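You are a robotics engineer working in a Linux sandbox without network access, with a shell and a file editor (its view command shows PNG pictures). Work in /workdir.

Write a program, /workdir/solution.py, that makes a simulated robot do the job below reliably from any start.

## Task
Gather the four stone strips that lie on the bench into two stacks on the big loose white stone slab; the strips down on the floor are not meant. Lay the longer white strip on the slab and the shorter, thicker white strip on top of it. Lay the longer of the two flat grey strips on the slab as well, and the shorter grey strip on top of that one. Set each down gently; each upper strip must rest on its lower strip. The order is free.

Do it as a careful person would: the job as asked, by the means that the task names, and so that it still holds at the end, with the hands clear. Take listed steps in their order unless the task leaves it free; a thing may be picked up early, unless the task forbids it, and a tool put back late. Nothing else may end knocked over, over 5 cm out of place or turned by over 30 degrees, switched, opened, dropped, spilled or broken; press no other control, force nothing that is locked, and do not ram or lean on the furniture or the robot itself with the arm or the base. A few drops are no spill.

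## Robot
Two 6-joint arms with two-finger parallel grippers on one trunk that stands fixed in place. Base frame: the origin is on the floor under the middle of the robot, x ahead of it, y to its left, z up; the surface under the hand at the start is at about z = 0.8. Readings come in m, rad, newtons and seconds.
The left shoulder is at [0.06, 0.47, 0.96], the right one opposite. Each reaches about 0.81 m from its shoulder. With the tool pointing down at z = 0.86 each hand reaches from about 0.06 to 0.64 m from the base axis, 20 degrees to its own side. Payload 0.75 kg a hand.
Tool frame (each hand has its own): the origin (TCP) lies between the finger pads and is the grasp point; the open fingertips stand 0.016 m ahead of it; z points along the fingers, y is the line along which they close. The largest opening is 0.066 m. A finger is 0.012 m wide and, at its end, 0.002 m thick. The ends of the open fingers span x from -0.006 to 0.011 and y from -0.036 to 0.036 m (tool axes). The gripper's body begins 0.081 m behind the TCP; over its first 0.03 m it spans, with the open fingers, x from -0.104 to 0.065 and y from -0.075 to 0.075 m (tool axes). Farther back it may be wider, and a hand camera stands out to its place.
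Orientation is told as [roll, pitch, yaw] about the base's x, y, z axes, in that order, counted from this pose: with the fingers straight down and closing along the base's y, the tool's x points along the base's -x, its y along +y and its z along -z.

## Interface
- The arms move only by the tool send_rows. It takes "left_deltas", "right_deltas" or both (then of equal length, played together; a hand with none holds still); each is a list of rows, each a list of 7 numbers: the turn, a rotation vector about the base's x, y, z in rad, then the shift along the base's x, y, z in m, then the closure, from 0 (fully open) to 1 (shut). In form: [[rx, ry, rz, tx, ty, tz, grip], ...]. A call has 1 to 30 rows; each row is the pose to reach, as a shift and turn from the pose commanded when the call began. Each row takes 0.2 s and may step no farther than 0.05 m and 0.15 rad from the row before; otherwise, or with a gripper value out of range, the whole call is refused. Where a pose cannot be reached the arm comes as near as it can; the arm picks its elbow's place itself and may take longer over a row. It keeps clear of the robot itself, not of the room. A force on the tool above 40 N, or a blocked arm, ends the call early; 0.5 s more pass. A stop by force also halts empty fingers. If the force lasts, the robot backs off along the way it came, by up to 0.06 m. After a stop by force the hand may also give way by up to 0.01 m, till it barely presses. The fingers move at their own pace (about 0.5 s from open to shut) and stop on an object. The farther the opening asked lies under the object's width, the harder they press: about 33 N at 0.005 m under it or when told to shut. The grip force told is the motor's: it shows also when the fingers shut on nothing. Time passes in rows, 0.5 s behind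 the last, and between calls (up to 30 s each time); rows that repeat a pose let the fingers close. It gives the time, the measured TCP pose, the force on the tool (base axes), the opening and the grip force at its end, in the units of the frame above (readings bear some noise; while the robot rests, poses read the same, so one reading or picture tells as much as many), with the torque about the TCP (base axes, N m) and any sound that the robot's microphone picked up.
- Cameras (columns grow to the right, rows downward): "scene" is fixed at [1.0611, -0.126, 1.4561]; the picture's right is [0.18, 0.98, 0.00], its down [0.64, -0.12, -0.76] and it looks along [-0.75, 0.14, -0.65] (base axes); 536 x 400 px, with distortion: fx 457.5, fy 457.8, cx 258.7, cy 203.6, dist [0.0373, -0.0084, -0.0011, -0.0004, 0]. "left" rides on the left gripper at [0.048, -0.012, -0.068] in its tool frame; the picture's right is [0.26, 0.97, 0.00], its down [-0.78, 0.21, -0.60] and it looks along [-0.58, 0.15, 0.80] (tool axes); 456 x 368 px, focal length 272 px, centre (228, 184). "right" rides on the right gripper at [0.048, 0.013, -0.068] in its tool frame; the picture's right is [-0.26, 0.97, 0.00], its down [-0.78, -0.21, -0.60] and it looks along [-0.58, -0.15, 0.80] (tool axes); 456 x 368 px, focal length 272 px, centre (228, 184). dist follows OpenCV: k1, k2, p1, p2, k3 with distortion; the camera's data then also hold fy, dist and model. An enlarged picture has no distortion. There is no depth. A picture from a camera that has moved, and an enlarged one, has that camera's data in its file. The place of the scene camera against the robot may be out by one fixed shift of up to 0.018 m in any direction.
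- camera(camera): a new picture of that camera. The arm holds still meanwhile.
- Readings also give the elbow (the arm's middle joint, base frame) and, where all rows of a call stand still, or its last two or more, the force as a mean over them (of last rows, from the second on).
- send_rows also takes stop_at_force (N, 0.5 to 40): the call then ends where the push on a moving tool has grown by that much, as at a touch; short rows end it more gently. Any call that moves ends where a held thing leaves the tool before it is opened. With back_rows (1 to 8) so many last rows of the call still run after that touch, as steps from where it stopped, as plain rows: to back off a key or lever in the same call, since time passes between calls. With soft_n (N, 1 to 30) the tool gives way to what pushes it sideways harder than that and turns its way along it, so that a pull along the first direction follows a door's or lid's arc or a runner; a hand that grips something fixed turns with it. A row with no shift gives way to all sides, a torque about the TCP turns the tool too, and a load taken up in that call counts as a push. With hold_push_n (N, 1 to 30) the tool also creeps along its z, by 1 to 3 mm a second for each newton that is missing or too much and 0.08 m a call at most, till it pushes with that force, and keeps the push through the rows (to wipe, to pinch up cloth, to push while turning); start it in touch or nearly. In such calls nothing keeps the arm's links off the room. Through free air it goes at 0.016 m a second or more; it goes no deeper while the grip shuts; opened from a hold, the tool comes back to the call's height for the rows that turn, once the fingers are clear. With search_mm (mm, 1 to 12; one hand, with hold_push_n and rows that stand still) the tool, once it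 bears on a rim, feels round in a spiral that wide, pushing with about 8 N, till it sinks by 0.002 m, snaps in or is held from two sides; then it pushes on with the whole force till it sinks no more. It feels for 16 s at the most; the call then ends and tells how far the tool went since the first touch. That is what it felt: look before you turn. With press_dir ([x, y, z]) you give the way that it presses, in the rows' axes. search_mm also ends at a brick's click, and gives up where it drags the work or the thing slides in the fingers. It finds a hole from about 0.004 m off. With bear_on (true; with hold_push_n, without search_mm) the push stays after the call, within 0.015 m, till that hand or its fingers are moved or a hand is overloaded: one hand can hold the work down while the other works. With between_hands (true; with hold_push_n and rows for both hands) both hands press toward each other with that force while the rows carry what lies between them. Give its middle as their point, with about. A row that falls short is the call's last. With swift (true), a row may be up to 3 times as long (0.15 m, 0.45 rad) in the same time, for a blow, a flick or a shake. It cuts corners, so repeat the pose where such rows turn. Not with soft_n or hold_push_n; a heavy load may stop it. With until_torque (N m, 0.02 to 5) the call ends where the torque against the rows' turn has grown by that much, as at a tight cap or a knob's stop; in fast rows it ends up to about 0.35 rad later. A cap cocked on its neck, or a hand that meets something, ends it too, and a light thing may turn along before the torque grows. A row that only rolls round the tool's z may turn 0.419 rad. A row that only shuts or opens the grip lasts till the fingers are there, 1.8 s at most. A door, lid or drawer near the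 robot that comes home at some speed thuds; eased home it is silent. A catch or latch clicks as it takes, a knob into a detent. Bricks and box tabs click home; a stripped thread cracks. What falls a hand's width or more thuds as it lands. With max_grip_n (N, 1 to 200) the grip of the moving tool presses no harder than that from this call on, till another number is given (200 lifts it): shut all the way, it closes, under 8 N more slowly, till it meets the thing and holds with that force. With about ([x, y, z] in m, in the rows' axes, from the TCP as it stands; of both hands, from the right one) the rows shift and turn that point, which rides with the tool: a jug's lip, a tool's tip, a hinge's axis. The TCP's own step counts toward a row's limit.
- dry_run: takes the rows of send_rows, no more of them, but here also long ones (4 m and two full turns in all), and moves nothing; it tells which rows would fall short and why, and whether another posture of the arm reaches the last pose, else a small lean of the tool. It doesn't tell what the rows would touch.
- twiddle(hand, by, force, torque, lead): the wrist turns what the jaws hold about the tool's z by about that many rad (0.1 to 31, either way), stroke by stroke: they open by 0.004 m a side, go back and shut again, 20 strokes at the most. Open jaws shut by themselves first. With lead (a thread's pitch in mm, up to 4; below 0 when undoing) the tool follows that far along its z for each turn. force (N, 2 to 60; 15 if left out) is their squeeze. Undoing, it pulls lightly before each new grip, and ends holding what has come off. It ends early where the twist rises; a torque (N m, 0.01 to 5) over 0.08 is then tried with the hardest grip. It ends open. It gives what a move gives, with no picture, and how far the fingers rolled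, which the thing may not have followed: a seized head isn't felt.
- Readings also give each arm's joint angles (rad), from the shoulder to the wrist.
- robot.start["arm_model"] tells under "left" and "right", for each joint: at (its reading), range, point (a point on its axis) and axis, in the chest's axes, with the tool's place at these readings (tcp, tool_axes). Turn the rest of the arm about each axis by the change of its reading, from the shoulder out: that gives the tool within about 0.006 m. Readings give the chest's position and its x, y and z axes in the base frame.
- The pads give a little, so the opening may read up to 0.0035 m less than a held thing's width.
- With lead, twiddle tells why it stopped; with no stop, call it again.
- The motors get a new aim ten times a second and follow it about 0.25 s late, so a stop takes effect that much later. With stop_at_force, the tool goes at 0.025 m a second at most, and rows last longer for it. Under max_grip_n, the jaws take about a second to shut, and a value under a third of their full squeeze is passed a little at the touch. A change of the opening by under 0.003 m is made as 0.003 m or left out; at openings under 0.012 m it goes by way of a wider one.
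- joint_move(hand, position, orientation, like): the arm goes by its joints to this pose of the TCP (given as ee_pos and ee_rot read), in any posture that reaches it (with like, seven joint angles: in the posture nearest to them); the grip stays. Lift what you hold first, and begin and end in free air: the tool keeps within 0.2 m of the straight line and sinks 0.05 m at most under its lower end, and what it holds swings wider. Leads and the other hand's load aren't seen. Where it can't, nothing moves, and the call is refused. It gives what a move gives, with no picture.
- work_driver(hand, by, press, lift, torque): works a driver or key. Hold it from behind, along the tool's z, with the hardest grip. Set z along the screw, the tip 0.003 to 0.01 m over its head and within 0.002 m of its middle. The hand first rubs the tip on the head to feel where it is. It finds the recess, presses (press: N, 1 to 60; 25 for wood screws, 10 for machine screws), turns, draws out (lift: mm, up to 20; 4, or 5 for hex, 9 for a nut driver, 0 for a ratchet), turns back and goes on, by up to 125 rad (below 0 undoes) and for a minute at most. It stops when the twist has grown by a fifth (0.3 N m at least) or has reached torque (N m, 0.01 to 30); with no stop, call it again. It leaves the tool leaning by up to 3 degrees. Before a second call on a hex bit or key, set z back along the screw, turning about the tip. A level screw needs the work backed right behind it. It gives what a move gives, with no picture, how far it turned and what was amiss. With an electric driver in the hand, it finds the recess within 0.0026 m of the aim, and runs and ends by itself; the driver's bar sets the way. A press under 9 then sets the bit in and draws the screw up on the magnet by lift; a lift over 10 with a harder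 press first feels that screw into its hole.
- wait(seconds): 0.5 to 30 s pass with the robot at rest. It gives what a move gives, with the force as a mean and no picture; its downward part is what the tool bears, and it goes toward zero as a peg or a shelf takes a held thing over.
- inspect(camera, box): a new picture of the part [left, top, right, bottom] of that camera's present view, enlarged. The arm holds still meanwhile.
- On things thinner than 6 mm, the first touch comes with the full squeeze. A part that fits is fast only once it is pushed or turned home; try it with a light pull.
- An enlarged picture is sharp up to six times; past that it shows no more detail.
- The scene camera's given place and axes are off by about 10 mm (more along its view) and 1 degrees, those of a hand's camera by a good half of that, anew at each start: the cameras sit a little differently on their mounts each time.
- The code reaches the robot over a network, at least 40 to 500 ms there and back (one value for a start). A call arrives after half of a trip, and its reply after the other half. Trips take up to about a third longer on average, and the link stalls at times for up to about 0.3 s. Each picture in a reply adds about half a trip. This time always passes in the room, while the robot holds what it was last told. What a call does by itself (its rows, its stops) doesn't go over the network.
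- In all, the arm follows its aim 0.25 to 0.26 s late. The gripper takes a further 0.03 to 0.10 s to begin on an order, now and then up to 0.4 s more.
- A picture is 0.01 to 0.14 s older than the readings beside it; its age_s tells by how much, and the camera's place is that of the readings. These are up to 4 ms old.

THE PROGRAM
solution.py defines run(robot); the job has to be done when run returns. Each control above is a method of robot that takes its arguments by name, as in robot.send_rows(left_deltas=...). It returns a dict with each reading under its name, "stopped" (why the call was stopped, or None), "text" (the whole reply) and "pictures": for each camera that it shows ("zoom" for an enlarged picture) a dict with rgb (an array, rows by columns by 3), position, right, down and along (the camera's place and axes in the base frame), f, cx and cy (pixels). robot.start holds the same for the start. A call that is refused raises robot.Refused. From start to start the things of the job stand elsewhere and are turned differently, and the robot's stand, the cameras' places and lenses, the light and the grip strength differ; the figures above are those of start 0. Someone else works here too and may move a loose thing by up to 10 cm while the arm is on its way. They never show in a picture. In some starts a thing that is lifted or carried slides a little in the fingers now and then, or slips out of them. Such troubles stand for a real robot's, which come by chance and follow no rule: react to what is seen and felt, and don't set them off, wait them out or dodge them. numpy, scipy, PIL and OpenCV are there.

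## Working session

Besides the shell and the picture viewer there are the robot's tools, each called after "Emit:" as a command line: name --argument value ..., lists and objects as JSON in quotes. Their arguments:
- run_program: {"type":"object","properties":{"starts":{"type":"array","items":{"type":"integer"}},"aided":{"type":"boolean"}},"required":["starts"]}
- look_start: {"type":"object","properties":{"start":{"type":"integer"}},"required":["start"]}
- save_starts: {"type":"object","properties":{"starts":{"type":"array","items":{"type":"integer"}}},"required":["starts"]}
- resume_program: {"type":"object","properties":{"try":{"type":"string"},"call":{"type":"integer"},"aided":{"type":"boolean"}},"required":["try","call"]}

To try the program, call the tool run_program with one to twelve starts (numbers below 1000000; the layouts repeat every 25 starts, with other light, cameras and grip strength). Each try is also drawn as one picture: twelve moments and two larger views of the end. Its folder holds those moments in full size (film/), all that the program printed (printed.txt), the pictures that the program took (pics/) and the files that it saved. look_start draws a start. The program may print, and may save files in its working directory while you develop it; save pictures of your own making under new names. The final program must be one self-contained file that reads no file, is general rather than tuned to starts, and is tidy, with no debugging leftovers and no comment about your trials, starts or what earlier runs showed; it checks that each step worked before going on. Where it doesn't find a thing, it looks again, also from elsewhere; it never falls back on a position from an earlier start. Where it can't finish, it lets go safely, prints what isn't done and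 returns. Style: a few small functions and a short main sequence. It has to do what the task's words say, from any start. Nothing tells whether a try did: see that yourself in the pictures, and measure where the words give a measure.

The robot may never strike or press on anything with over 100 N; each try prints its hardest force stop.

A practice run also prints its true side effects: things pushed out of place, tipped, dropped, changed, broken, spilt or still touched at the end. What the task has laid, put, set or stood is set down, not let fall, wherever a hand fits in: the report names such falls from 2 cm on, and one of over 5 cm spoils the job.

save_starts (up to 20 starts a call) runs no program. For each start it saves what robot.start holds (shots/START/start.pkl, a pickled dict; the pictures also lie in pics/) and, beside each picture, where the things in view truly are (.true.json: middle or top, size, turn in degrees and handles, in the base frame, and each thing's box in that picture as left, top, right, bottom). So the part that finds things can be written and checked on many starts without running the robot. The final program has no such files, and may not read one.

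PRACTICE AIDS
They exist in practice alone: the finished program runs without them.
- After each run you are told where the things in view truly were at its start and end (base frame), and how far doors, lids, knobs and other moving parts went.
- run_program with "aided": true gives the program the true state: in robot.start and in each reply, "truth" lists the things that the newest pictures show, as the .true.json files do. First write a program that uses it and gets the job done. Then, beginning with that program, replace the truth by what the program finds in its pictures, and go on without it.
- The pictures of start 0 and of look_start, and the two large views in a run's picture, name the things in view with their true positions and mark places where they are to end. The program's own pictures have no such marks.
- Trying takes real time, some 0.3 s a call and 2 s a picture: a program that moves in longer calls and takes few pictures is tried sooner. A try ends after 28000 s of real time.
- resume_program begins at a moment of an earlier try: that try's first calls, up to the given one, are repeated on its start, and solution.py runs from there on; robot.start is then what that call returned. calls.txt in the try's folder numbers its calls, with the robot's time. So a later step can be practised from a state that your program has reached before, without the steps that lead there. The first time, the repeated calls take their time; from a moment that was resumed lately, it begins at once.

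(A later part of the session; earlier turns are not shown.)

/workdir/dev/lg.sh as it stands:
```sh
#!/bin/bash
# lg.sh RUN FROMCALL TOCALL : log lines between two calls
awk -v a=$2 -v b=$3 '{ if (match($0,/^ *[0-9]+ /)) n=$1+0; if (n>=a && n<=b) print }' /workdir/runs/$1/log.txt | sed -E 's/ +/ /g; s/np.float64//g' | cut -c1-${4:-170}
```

Emit:
run_program --starts '[232,233,235,245,247,249]' --aided true

```text
start 232: the program ran to its end; ended at 926 s after 510 calls; force stops 1, the hardest at 40 N; side effects: none; picture: runs/042_start232/film.png
truly, at the start (base frame, m): stone strip middle [0.382, 0.296, 0.81], turned -174.0 degrees; white stone slab middle [0.356, 0.064, 0.807], turned 81.0 degrees; stone strip middle [0.343, 0.475, 0.815], turned -148.0 degrees; broken stone strip middle [0.499, -0.172, 0.806], turned -10.0 degrees; broken stone strip middle [0.361, -0.363, 0.806], turned -60.0 degrees; spanner middle [0.665, 0.2, 0.804], turned 94.0 degrees; bench scale tare button middle [0.734, 0.145, 0.819], slid to -0.0 (shut 0.0, open 0.002)
truly, at the end (base frame, m): stone strip middle [0.352, 0.113, 0.825], turned 125.0 degrees; white stone slab middle [0.356, 0.064, 0.807], turned 81.0 degrees; stone strip middle [0.351, 0.114, 0.85], turned 126.0 degrees; broken stone strip middle [0.326, 0.002, 0.821], turned -50.0 degrees; broken stone strip middle [0.324, 0.004, 0.833], turned -50.0 degrees; rubber stamp middle [0.45, -0.44, 0.839], turned 90.0 degrees
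truly, parts that move: bench scale tare button slides from 0 (shut) to 2 (open) mm: -0 at the start, -0 to -0 on the way, -0 at the end; spray bottle trigger turns from 0 (shut) to 20 (open) degrees: -0 at the start, -0 to -0 on the way, -0 at the end
36 Setback: TEST DROP of long grey at step 3 of 6
38 Setback: the long grey strip slipped out of the fingers.
111 Setback: the short grey strip slipped out of the fingers.
204 Setback: TEST DROP of long white at step 2 of 5
206 Setback: the long white strip slipped out of the fingers.
239 Setback: a finger landed on something beside the long white strip.
268 Setback: a finger landed on something beside the long white strip.
297 Setback: the long white strip slipped out of the fingers.
365 Setback: TEST DROP of short white at step 6 of 8
367 Setback: the short white strip slipped out of the fingers.
417 Setback: the short white strip lay on its side.
444 Setback: the short white strip slipped out of the fingers.

start 233: the program ran to its end; ended at 1222 s after 613 calls; force stops 0; side effects: none; picture: runs/042_start233/film.png
truly, at the start (base frame, m): stone strip middle [0.492, 0.25, 0.81], turned 174.0 degrees; white stone slab middle [0.421, 0.04, 0.807], turned 7.0 degrees; stone strip middle [0.531, 0.345, 0.815], turned -15.0 degrees; broken stone strip middle [0.489, -0.192, 0.806], turned 9.0 degrees; broken stone strip middle [0.391, -0.343, 0.806], turned -41.0 degrees
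truly, at the end (base frame, m): stone strip middle [0.459, 0.188, 0.817], turned -173.0 degrees; white stone slab middle [0.421, 0.038, 0.807], turned 7.0 degrees; stone strip middle [0.531, 0.345, 0.815], turned -15.0 degrees; broken stone strip middle [0.4, -0.015, 0.821], turned 26.0 degrees; broken stone strip middle [0.405, -0.01, 0.833], turned 27.0 degrees; rubber stamp middle [0.5, -0.49, 0.839], turned 90.0 degrees
truly, parts that move: bench scale tare button slides from 0 (shut) to 2 (open) mm: -0 at the start, -0 to -0 on the way, -0 at the end
17 Setback: the long grey strip has been moved.
47 Setback: TEST DROP of long grey at step 3 of 4
49 Setback: the long grey strip slipped out of the fingers.
120 Setback: TEST DROP of short grey at step 2 of 7
122 Setback: the short grey strip slipped out of the fingers.
208 Setback: TEST DROP of long white at step 2 of 4
210 Setback: the long white strip slipped out of the fingers.
244 Setback: a finger landed on something beside the long white strip.
279 Setback: a finger landed on something beside the long white strip.
310 Setback: the fingers didn't shut on the long white strip.
345 Setback: a finger landed on something beside the long white strip.
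383 Setback: a finger landed on something beside the long white strip.
418 Setback: a finger landed on something beside the long white strip.
457 Setback: a finger landed on something beside the long white strip.
496 Setback: a finger landed on something beside the long white strip.
532 Setback: a finger landed on something beside the long white strip.
566 Setback: a finger landed on something beside the long white strip.
606 Setback: a finger landed on something beside the long white strip.
613 Not done: the long white strip doesn't rest on the slab.
613 Not done: the short white strip doesn't rest on the long white strip.

start 235: the program ran to its end; ended at 946 s after 452 calls; force stops 0; side effects: none; picture: runs/042_start235/film.png
truly, at the start (base frame, m): stone strip middle [0.503, 0.229, 0.81], turned -2.0 degrees; white stone slab middle [0.45, 0.017, 0.807], turned 5.0 degrees; stone strip middle [0.403, 0.349, 0.815], turned 161.0 degrees; broken stone strip middle [0.532, -0.216, 0.806], turned -170.0 degrees; broken stone strip middle [0.435, -0.305, 0.806], turned 166.0 degrees; grease-spotted tile middle [0.42, 0.7, 0.805], turned 90.0 degrees; scored tile middle [0.64, 0.67, 0.805], turned 87.0 degrees; slurry-stained tile middle [0.64, 0.83, 0.805], turned 92.0 degrees; rubber stamp middle [0.5, -0.49, 0.839], turned 90.0 degrees; green belt button middle [0.63, 0.99, 0.882], slid to -0.0 (shut 0.0, open 0.005)
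truly, at the end (base frame, m): stone strip middle [0.44, 0.089, 0.825], turned 21.0 degrees; white stone slab middle [0.45, 0.017, 0.807], turned 5.0 degrees; stone strip middle [0.436, 0.083, 0.85], turned -159.0 degrees; broken stone strip middle [0.432, -0.043, 0.821], turned -157.0 degrees; broken stone strip middle [0.438, -0.041, 0.833], turned -157.0 degrees; rubber stamp middle [0.5, -0.49, 0.839], turned 90.0 degrees
truly, parts that move: green belt button slides from 0 (shut) to 5 (open) mm: -0 at the start, -0 to -0 on the way, -0 at the end; bench scale tare button slides from 0 (shut) to 2 (open) mm: -0 at the start, -0 to -0 on the way, -0 at the end; spray bottle trigger turns from 0 (shut) to 20 (open) degrees: -0 at the start, -0 to -0 on the way, -0 at the end
35 Setback: the long grey strip slipped out of the fingers.
110 Setback: TEST DROP of short grey at step 4 of 6
112 Setback: the short grey strip slipped out of the fingers.
145 Setback: the fingers didn't shut on the short grey strip.
183 Setback: a finger landed on something beside the short grey strip.
268 Setback: TEST DROP of long white at step 2 of 4
270 Setback: the long white strip slipped out of the fingers.
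324 Setback: the long white strip lay on its side.
387 Setback: TEST DROP of short white at step 3 of 6
389 Setback: the short white strip slipped out of the fingers.

start 245: the program ran to its end; ended at 874 s after 506 calls; force stops 0; side effects: none; picture: runs/042_start245/film.png
truly, at the start (base frame, m): stone strip middle [0.43, 0.256, 0.81], turned 178.0 degrees; white stone slab middle [0.481, -0.01, 0.807], turned 175.0 degrees; stone strip middle [0.44, 0.376, 0.815], turned -39.0 degrees; broken stone strip middle [0.528, -0.217, 0.806], turned -173.0 degrees; broken stone strip middle [0.606, -0.365, 0.806], turned 170.0 degrees; rubber stamp middle [0.5, -0.49, 0.839], turned 90.0 degrees
truly, at the end (base frame, m): stone strip middle [0.452, 0.029, 0.825], turned -179.0 degrees; white stone slab middle [0.481, -0.01, 0.807], turned 175.0 degrees; stone strip middle [0.429, 0.031, 0.85], turned 1.0 degrees; broken stone strip middle [0.423, -0.05, 0.821], turned 179.0 degrees; broken stone strip middle [0.415, -0.05, 0.833], turned -180.0 degrees; rubber stamp middle [0.5, -0.49, 0.839], turned 90.0 degrees
truly, parts that move: bench scale tare button slides from 0 (shut) to 2 (open) mm: -0 at the start, -0 to -0 on the way, -0 at the end
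34 Setback: TEST DROP of long grey at step 1 of 4
36 Setback: the long grey strip slipped out of the fingers.
111 Setback: TEST DROP of short grey at step 7 of 8
113 Setback: the short grey strip slipped out of the fingers.
153 Setback: a finger landed on something beside the short grey strip.
248 Setback: TEST DROP of long white at step 3 of 5
250 Setback: the long white strip slipped out of the fingers.
277 Setback: the fingers didn't shut on the long white strip.
304 Setback: the fingers didn't shut on the long white strip.
331 Setback: the fingers didn't shut on the long white strip.
358 Setback: the fingers didn't shut on the long white strip.
385 Setback: the fingers didn't shut on the long white strip.
459 Setback: TEST DROP of short white at step 7 of 7
461 Setback: the short white strip slipped out of the fingers.
506 Not done: the long white strip doesn't rest on the slab.
506 Not done: the short white strip doesn't rest on the long white strip.

start 247: the program ran to its end; ended at 573 s after 346 calls; force stops 0; side effects: none; picture: runs/042_start247/film.png
truly, at the start (base frame, m): stone strip middle [0.463, 0.245, 0.81], turned -11.0 degrees; white stone slab middle [0.416, 0.007, 0.807], turned 156.0 degrees; stone strip middle [0.42, 0.358, 0.815], turned 14.0 degrees; broken stone strip middle [0.413, -0.245, 0.806], turned -1.0 degrees; broken stone strip middle [0.397, -0.363, 0.806], turned 43.0 degrees; rubber stamp middle [0.45, -0.49, 0.839], turned 90.0 degrees; spanner middle [0.665, 0.15, 0.804], turned 94.0 degrees; batch card middle [0.72, -0.15, 0.801], turned 90.0 degrees; ink pad middle [0.59, -0.46, 0.808], turned 90.0 degrees; bench scale tare button middle [0.734, 0.095, 0.819], slid to -0.0 (shut 0.0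, open 0.002); marble offcut middle [0.751, -0.023, 0.805], turned 64.0 degrees
truly, at the end (base frame, m): stone strip middle [0.395, 0.051, 0.825], turned -3.0 degrees; white stone slab middle [0.416, 0.007, 0.807], turned 156.0 degrees; stone strip middle [0.386, 0.049, 0.85], turned -3.0 degrees; broken stone strip middle [0.368, -0.053, 0.821], turned -5.0 degrees; broken stone strip middle [0.368, -0.047, 0.833], turned -7.0 degrees; rubber stamp middle [0.45, -0.49, 0.839], turned 90.0 degrees
truly, parts that move: bench scale tare button slides from 0 (shut) to 2 (open) mm: -0 at the start, -0 to -0 on the way, -0 at the end
33 Setback: TEST DROP of long grey at step 4 of 5
35 Setback: the long grey strip slipped out of the fingers.
108 Setback: TEST DROP of short grey at step 7 of 7
110 Setback: the short grey strip slipped out of the fingers.
202 Setback: TEST DROP of long white at step 3 of 5
204 Setback: the long white strip slipped out of the fingers.
278 Setback: the short white strip slipped out of the fingers.

start 249: the program ran to its end; ended at 663 s after 379 calls; force stops 1, the hardest at 40 N; side effects: none; picture: runs/042_start249/film.png
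truly, at the start (base frame, m): stone strip middle [0.45, 0.3, 0.81], turned 180.0 degrees; white stone slab middle [0.446, 0.06, 0.807], turned 3.0 degrees; stone strip middle [0.515, 0.394, 0.815], turned 155.0 degrees; broken stone strip middle [0.389, -0.173, 0.806], turned 11.0 degrees; broken stone strip middle [0.568, -0.284, 0.806], turned 176.0 degrees; rubber stamp middle [0.45, -0.44, 0.839], turned 90.0 degrees; batch card middle [0.72, -0.1, 0.801], turned 90.0 degrees; spanner middle [0.665, 0.2, 0.804], turned 94.0 degrees; ink pad middle [0.59, -0.41, 0.808], turned 90.0 degrees
truly, at the end (base frame, m): stone strip middle [0.442, 0.103, 0.825], turned -151.0 degrees; white stone slab middle [0.446, 0.06, 0.807], turned 3.0 degrees; stone strip middle [0.44, 0.104, 0.85], turned -150.0 degrees; broken stone strip middle [0.403, -0.025, 0.821], turned 29.0 degrees; broken stone strip middle [0.404, -0.023, 0.833], turned -151.0 degrees; rubber stamp middle [0.45, -0.44, 0.839], turned 90.0 degrees
truly, parts that move: bench scale tare button slides from 0 (shut) to 2 (open) mm: -0 at the start, -0 to -0 on the way, -0 at the end
33 Setback: TEST DROP of long grey at step 3 of 4
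35 Setback: the long grey strip slipped out of the fingers.
107 Setback: TEST DROP of short grey at step 2 of 7
109 Setback: the short grey strip slipped out of the fingers.
192 Setback: TEST DROP of long white at step 2 of 4
194 Setback: the long white strip slipped out of the fingers.
248 Setback: the long white strip lay on its side.
319 Setback: TEST DROP of short white at step 3 of 6
321 Setback: the short white strip slipped out of the fingers.
```

```bash
cd /workdir/dev; cp main.py ../solution.py; cmp main_v14.py ../solution.py && echo restored; python3 score.py 042
```

```text
restored
042_start232 grey: along   -3 across  -0 dz  12 skew   0 | white: along    1 across   0 dz  25 skew   1 | Fz max 29.3 | probe shifts [0. 0.]
042_start233 grey: along    7 across   2 dz  12 skew   1 | white: along  -91 across -147 dz  -2 skew -22 | Fz max 26.6 | probe shifts [1.]
042_start235 grey: along   -6 across   1 dz  12 skew   0 | white: along   -6 across  -4 dz  25 skew   0 | Fz max 21.4 | probe shifts [1. 0.]
042_start245 grey: along    8 across   0 dz  12 skew   1 | white: along   23 across  -2 dz  25 skew   0 | Fz max 23.6 | probe shifts [0.]
042_start247 grey: along   -1 across   6 dz  12 skew  -2 | white: along   -9 across  -2 dz  25 skew   0 | Fz max 21.1 | probe shifts [0. 1.]
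042_start249 grey: along    2 across   1 dz  12 skew   0 | white: along    1 across  -2 dz  25 skew   1 | Fz max 19.2 | probe shifts [1. 1.]
```

```bash
cd /workdir/dev; cmp main_v14.py ../solution.py && echo "solution = v14"; grep -E "TRUTH long white|Setback|SEND|overview.locate \['(rolled )?long white|hover.locate \['(rolled )?long white" ../runs/042_start233/log.txt | awk '/TEST DROP of long white/{f=1} f' | sed -E 's/ +/ /g' | cut -c1-140 | head -40; ./lg.sh 042_start233 228 243 150
```

```text
solution = v14
Setback: TEST DROP of long white at step 2 of 4
 TRUTH long white [0.456, 0.171, 0.825] -179.0 tilt 0 [0.815, 0.835]
Setback: the long white strip slipped out of the fingers.
 fit#213 pick.overview.locate ['long white'] [0.4586 0.1773 0.8 ] yaw 3.9 score 0.47/1.00 tilt [ 0. -3.6] 0.3s
 fit#214 pick.overview.locate ['rolled long white'] [0.4643 0.1604 0.8 ] yaw 3.2 score 0.22/0.95 tilt [-5.3 -2. ] 0.2s
 fit#215 pick.hover.locate ['long white'] [0.4584 0.1696 0.8 ] yaw 3.7 score 0.27/0.62 tilt [ 0.3 -3.1] 0.2s
 fit#216 pick.hover.locate ['long white'] [0.4638 0.1703 0.8 ] yaw 3.0 score 0.26/0.64 tilt [ 0.3 -5.8] 0.1s
 TRUTH long white [0.457, 0.187, 0.819] -174.0 tilt 39 [0.8, 0.837]
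243 SEND {'hold_push_n': 10, 'press_dir': [0, 0, -1]} moved [ -3.366 41.2015 -26.6525] F [ 4.6 -4.3 4.7] None
Setback: a finger landed on something beside the long white strip.
 fit#236 pick.overview.locate ['long white'] [0.4477 0.194 0.8 ] yaw 8.5 score 0.36/1.00 tilt [-1.5 -4. ] 0.3s
 fit#237 pick.overview.locate ['rolled long white'] [0.4234 0.1913 0.8 ] yaw 8.3 score 0.28/1.00 tilt [ 1.5 -5.7] 0.3s
 fit#238 pick.hover.locate ['long white'] [0.4502 0.1844 0.8 ] yaw 8.0 score 0.22/0.62 tilt [-2.6 -4.1] 0.2s
 fit#239 pick.hover.locate ['long white'] [0.4486 0.1833 0.8 ] yaw 7.9 score 0.23/0.62 tilt [-0.8 -4.5] 0.2s
 TRUTH long white [0.457, 0.188, 0.817] -173.0 tilt 31 [0.8, 0.835]
278 SEND {'hold_push_n': 10, 'press_dir': [0, 0, -1]} moved [ -4.0949 35.5624 -31.6001] F [ 8. -7.2 15.3] None
Setback: a finger landed on something beside the long white strip.
 fit#259 pick.overview.locate ['long white'] [0.4548 0.196 0.8 ] yaw 9.7 score 0.37/1.00 tilt [ 1.2 -3.9] 0.2s
 fit#260 pick.overview.locate ['rolled long white'] [0.4513 0.2003 0.8 ] yaw 10.2 score 0.21/1.00 tilt [ 0.8 -2. ] 0.2s
 fit#261 pick.hover.locate ['long white'] [0.4584 0.1917 0.8 ] yaw 9.5 score 0.19/0.63 tilt [ 0.7 -3.3] 0.1s
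 fit#262 pick.hover.locate ['long white'] [0.4536 0.1862 0.8 ] yaw 8.6 score 0.19/0.61 tilt [ 1. -4.] 0.2s
 fit#263 pick.hover.locate ['long white'] [0.4549 0.1854 0.8 ] yaw 9.1 score 0.19/0.63 tilt [ 2.1 -4.4] 0.2s
 TRUTH long white [0.457, 0.187, 0.818] -173.0 tilt 33 [0.8, 0.836]
Setback: the fingers didn't shut on the long white strip.
 fit#283 pick.overview.locate ['long white'] [0.4545 0.1935 0.8 ] yaw 9.8 score 0.36/1.00 tilt [-0.8 -3.3] 0.3s
 fit#284 pick.overview.locate ['rolled long white'] [0.4526 0.1991 0.8 ] yaw 10.1 score 0.23/1.00 tilt [ 0.6 -3.6] 0.3s
 fit#285 pick.hover.locate ['long white'] [0.4515 0.1855 0.8 ] yaw 8.6 score 0.19/0.61 tilt [-1.6 -4.6] 0.1s
 fit#286 pick.hover.locate ['long white'] [0.4613 0.1844 0.8 ] yaw 9.3 score 0.20/0.65 tilt [ 1.7 -5.5] 0.2s
344 SEND {'hold_push_n': 10, 'press_dir': [0, 0, -1]} moved [ -1.6528 34.49 -31.4214] F [ 5.7 -4.8 12.7] None
Setback: a finger landed on something beside the long white strip.
 fit#306 pick.overview.locate ['long white'] [0.4589 0.1982 0.8 ] yaw 9.5 score 0.36/1.00 tilt [-0.8 -2.2] 0.3s
 fit#307 pick.overview.locate ['rolled long white'] [0.453 0.1991 0.8 ] yaw 9.8 score 0.23/1.00 tilt [ 0.2 -2.9] 0.3s
 fit#308 pick.hover.locate ['long white'] [0.4633 0.1906 0.8 ] yaw 9.9 score 0.19/0.63 tilt [-1.2 -2.6] 0.2s
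 fit#309 pick.hover.locate ['long white'] [0.4609 0.1849 0.8 ] yaw 9.7 score 0.21/0.62 tilt [-1.1 -2.8] 0.2s
 fit#310 pick.hover.locate ['long white'] [0.4639 0.1841 0.8 ] yaw 9.8 score 0.20/0.63 tilt [ 2.5 -2. ] 0.1s
382 SEND {'hold_push_n': 10, 'press_dir': [0, 0, -1]} moved [ -3.913 34.1913 -31.1074] F [ 5.9 -6.6 18.6] None
Setback: a finger landed on something beside the long white strip.
 fit#330 pick.overview.locate ['long white'] [0.4559 0.1947 0.8 ] yaw 9.3 score 0.36/1.00 tilt [ 1.3 -4.1] 0.2s
 fit#331 pick.overview.locate ['rolled long white'] [0.456 0.2029 0.8 ] yaw 10.4 score 0.21/1.00 tilt [-1.8 -0.1] 0.2s
 fit#332 pick.hover.locate ['long white'] [0.4554 0.1854 0.8 ] yaw 9.0 score 0.19/0.62 tilt [ 1.3 -5. ] 0.2s
231 left pick.feel_down tip [0.4649 0.1704 0.8314] yaw 3.2 err [-0. -0. 4.] [ 1.1 0.1 -2.2] F [-17.6 10.4 1.4] w 0.0576 
232 left pick.feel_down tip [0.4639 0.1716 0.8182] yaw 3.2 err [-0. -0. 4.] [ 0.1 1.3 -3.2] F [ 4.1 -3.6 6.1] w 0.0576 
233 left pick.feel_down tip [0.464 0.1708 0.8142] yaw 2.7 err [-2. -2. -5.] [0.3 0.5 3.3] F [ 3.1 -0.9 14.6] w 0.0568 
235 left pick.drag_free.rise tip [0.4636 0.1706 0.8706] yaw 2.7 err [ 9. 10. -0.] [-0.3 -0.5 -3.7] F [-1. 1.4 -8.1] w 0.0576 
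237 left pick.drag_free.tap.go tip [0.4654 0.1677 0.8547] yaw 2.7 err [-4. -5. -5.] [ 1.6 -0.6 4.7] F [ 4. -2. 6.1] w 0.0 
238 left pick.drag_free.tap.feel_down tip [0.4628 0.1689 0.8431] yaw 3.1 err [ 0. -2. 2.] [-1. 0.6 -1.6] F [ 3.2 -2.7 5.7] w 0.0 
239 left pick.drag_free.tap.feel_down tip [0.462 0.1693 0.8346] yaw 3.1 err [3. 3. 2.] [-1.8 0.9 0.8] F [ 4.2 -2. 12.8] w 0.0 
240 left pick.drag_free.tap.feel_down tip [0.464 0.1677 0.8346] yaw 2.7 err [-7. -5. -5.] [ 0.2 -0.7 5.8] F [ 0.7 -1. 17.4] w 0.0 
241 left pick.drag_free.tap.feel_down tip [0.4644 0.1675 0.8344] yaw 2.8 err [-3. -4. 2.] [ 0.4 -0.2 5.6] F [ 4. -1.9 26.6] w 0.0 
 TRUTH long white [0.457, 0.187, 0.819] -174.0 tilt 39 [0.8, 0.837]
243 SEND {'hold_push_n': 10, 'press_dir': [0, 0, -1]} moved [ -3.366 41.2015 -26.6525] F [ 4.6 -4.3 4.7] None
```

```bash
cd /workdir/dev; ./lg.sh 042_start245 248 277 150 | grep -v "hover.go"; echo ...; ./lg.sh 042_start245 459 506 170 | grep -v "search.go\|hover.go" | tail -22
```

```text
248 left carry.g.go tip [0.4461 0.1279 0.8443] yaw -1.9 err [ 4. -4. -6.] [ 0.1 -1.7 -2. ] F [-12.1 13.4 -4.8] w 0.0339 
Setback: TEST DROP of long white at step 3 of 5
 TRUTH long white [0.443, 0.134, 0.817] -178.0 tilt 30 [0.8, 0.834]
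Setback: the long white strip slipped out of the fingers.
252 left withdraw.rise tip [0.4288 0.1224 0.9047] yaw -1.8 err [ -3. -12. -7.] [ 3.2 -5.9 4.3] F [ 0.4 0.3 -8. ] w 0.0199 
254 left withdraw.go tip [0.2315 0.2951 1.0462] yaw 0.3 err [-24. -17. 5.] [ 1.5 -4.9 16.2] F [ 6.6 -9.8 4.6] w 0.0659 
257 SURVEY {'slab': [0.48], 'long white': [0.43, 0.23, 0.45, 0.43, 0.23, 0.45], 'rolled long white': [0.44, 0.19, 0.46, 0.44, 0.19, 0.46], 'short whit
 short grey [ 0.4041 -0.0545 0.827 ] -0.5 truth [0.414, -0.05, 0.833] -179.0 tilt 0
 long grey [ 0.4041 -0.0545 0.815 ] -0.5 truth [0.423, -0.05, 0.821] 179.0 tilt 0
 slab [ 0.4674 -0.0069 0.8 ] 174.9 truth [0.481, -0.01, 0.807] 175.0 tilt 0
 long white [0.4304 0.1384 0.8 ] 181.7 truth [0.443, 0.134, 0.817] -178.0 tilt 30
 short white [0.4254 0.3876 0.8 ] -39.0 truth [0.44, 0.376, 0.815] -39.0 tilt 0
=== PICK long white
258 left pick.overview.go tip [0.2699 0.1292 0.9104] yaw 1.5 err [12. 12. -3.] [-3. 1.3 -4.6] F [-6.4 11.3 0.7] w 0.0659 
 fit#235 pick.overview.locate ['long white'] [0.4433 0.136 0.8 ] yaw 0.1 score 0.40/1.00 tilt [ 0.4 -2.4] 0.3s
 fit#236 pick.overview.locate ['rolled long white'] [0.4207 0.1375 0.8 ] yaw -0.9 score 0.33/1.00 tilt [-0.2 -3.7] 0.3s
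 fit#237 pick.hover.locate ['long white'] [0.4466 0.1416 0.8 ] yaw -0.1 score 0.22/0.61 tilt [-0.1 -2.1] 0.2s
 CHANGE long white 0.0 call 266
 fit#238 pick.hover.locate ['long white'] [0.4457 0.1421 0.8 ] yaw 0.5 score 0.22/0.60 tilt [ 0.8 -2. ] 0.2s
 CHANGE long white 0.0 call 270
271 left pick.feel_down tip [0.4495 0.1426 0.8326] yaw 0.0 err [ 0. -3. -8.] [ 0.1 0.5 -0.6] F [ 3.1 -1.9 5.5] w 0.0581 
272 left pick.feel_down tip [0.4481 0.1427 0.8207] yaw 0.6 err [2. 3. 2.] [-1.3 0.5 -1.9] F [-0.4 1.5 5.3] w 0.0581 
273 left pick.feel_down tip [0.4482 0.1419 0.8137] yaw 0.4 err [-0. 0. -1.] [-1.2 -0.2 1.3] F [-0.9 0.1 9.4] w 0.0573 
274 left pick.feel_down tip [0.4488 0.1411 0.8138] yaw 0.2 err [-2. -3. -5.] [-0.6 -1.1 5.6] F [-7. 3.6 18.4] w 0.0562 
Setback: the fingers didn't shut on the long white strip.
...
459 left carry.g.go tip [0.4415 0.0404 0.8573] yaw -0.1 err [11. 11. 1.] [-0. 0.2 -8.2] F [ 15.6 -22.3 -8. ] w 0.0257 
Setback: TEST DROP of short white at step 7 of 7
 TRUTH short white [0.429, 0.031, 0.85] 1.0 tilt 0 [0.835, 0.865]
Setback: the short white strip slipped out of the fingers.
463 left withdraw.rise tip [0.4254 0.0352 0.9279] yaw 0.3 err [-20. -23. -4.] [ 5.2 -3.8 14.1] F [ 0. 1.2 -7.3] w 0.046 
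465 left withdraw.go tip [0.2331 0.2973 1.0552] yaw 0.6 err [-26. -26. 11.] [ 3.1 -2.7 25.2] F [ 6.7 -9.2 4.1] w 0.0659 
487 left survey.search.withdraw.go tip [0.2325 0.3008 1.0281] yaw 0.4 err [21. 0. 7.] [ 2.5 0.8 -1.9] F [-4.9 7.3 -4.1] w 0.0659 
506 right survey.search.withdraw.go tip [ 0.231 -0.3001 1.0281] yaw 0.1 err [-19. 5. 2.] [ 1. -0.1 -1.9] F [-6.8 -8.2 -4.5] w 0.0655 
506 SURVEY {'slab': [0.44], 'long white': [0.28, 0.23, 0.2, 0.27, 0.07, 0.28, 0.23, 0.23, 0.2, 0.12, 0.09, 0.13], 'rolled long white': [0.25, 0.19, 0.19, 0.27, 0.1, 0.29,
 short grey [ 0.4041 -0.0545 0.827 ] -0.5 truth [0.415, -0.05, 0.833] -180.0 tilt 0
 long grey [ 0.4041 -0.0545 0.815 ] -0.5 truth [0.423, -0.05, 0.821] 179.0 tilt 0
 slab [ 0.4678 -0.007 0.8 ] -185.1 truth [0.481, -0.01, 0.807] 175.0 tilt 0
 short white [0.4069 0.05 0.815 ] 0.9 truth [0.429, 0.031, 0.85] 1.0 tilt 0
Not done: the long white strip doesn't rest on the slab.
Not done: the short white strip doesn't rest on the long white strip.
```

```bash
cd /workdir; cmp solution.py dev/main.py && echo same; wc -l solution.py; ls dev | head -100
```

```text
same
980 solution.py
an1.py
an2.py
an3.py
an4.py
an5.py
an6.py
an7.py
an8.py
an9.py
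bench.pkl
collect.py
collect2.py
colours.pkl
common.py
e10.py
e11.py
e12.py
e13.py
e8.py
e9.py
ed.py
handset.pkl
harness.py
hs.py
inject_blind.py
inject_drop.py
inject_roll.py
inject_slab.py
kin.py
lg.sh
main.py
main_v1.py
main_v10.py
main_v11.py
main_v12.py
main_v13.py
main_v14.py
main_v2.py
main_v3.py
main_v4.py
main_v5.py
main_v6.py
main_v7.py
main_v8.py
main_v9a.py
main_v9b.py
mkbench.py
mkset.py
mounts.pkl
offline.py
replay.py
resume.py
scene_ref.pkl
score.py
see.py
sheet.py
show.py
t1.py
t10.py
t11.py
t12.py
t13.py
t14.pkl
t14.py
t15.py
t15_old.txt
t16.py
t17.py
t18.py
t19.py
t2.py
t20.py
t21.py
t22.py
t23.py
t24.py
t25.py
t26.py
t27.py
t28.py
t29.py
t3.py
t30.py
t31.py
t32.py
t33.py
t34.py
t4.py
t40.py
t41.py
t42.py
t5.py
t6.py
t7.py
t8.py
t9.py
vis1.py
x_topple.py
```

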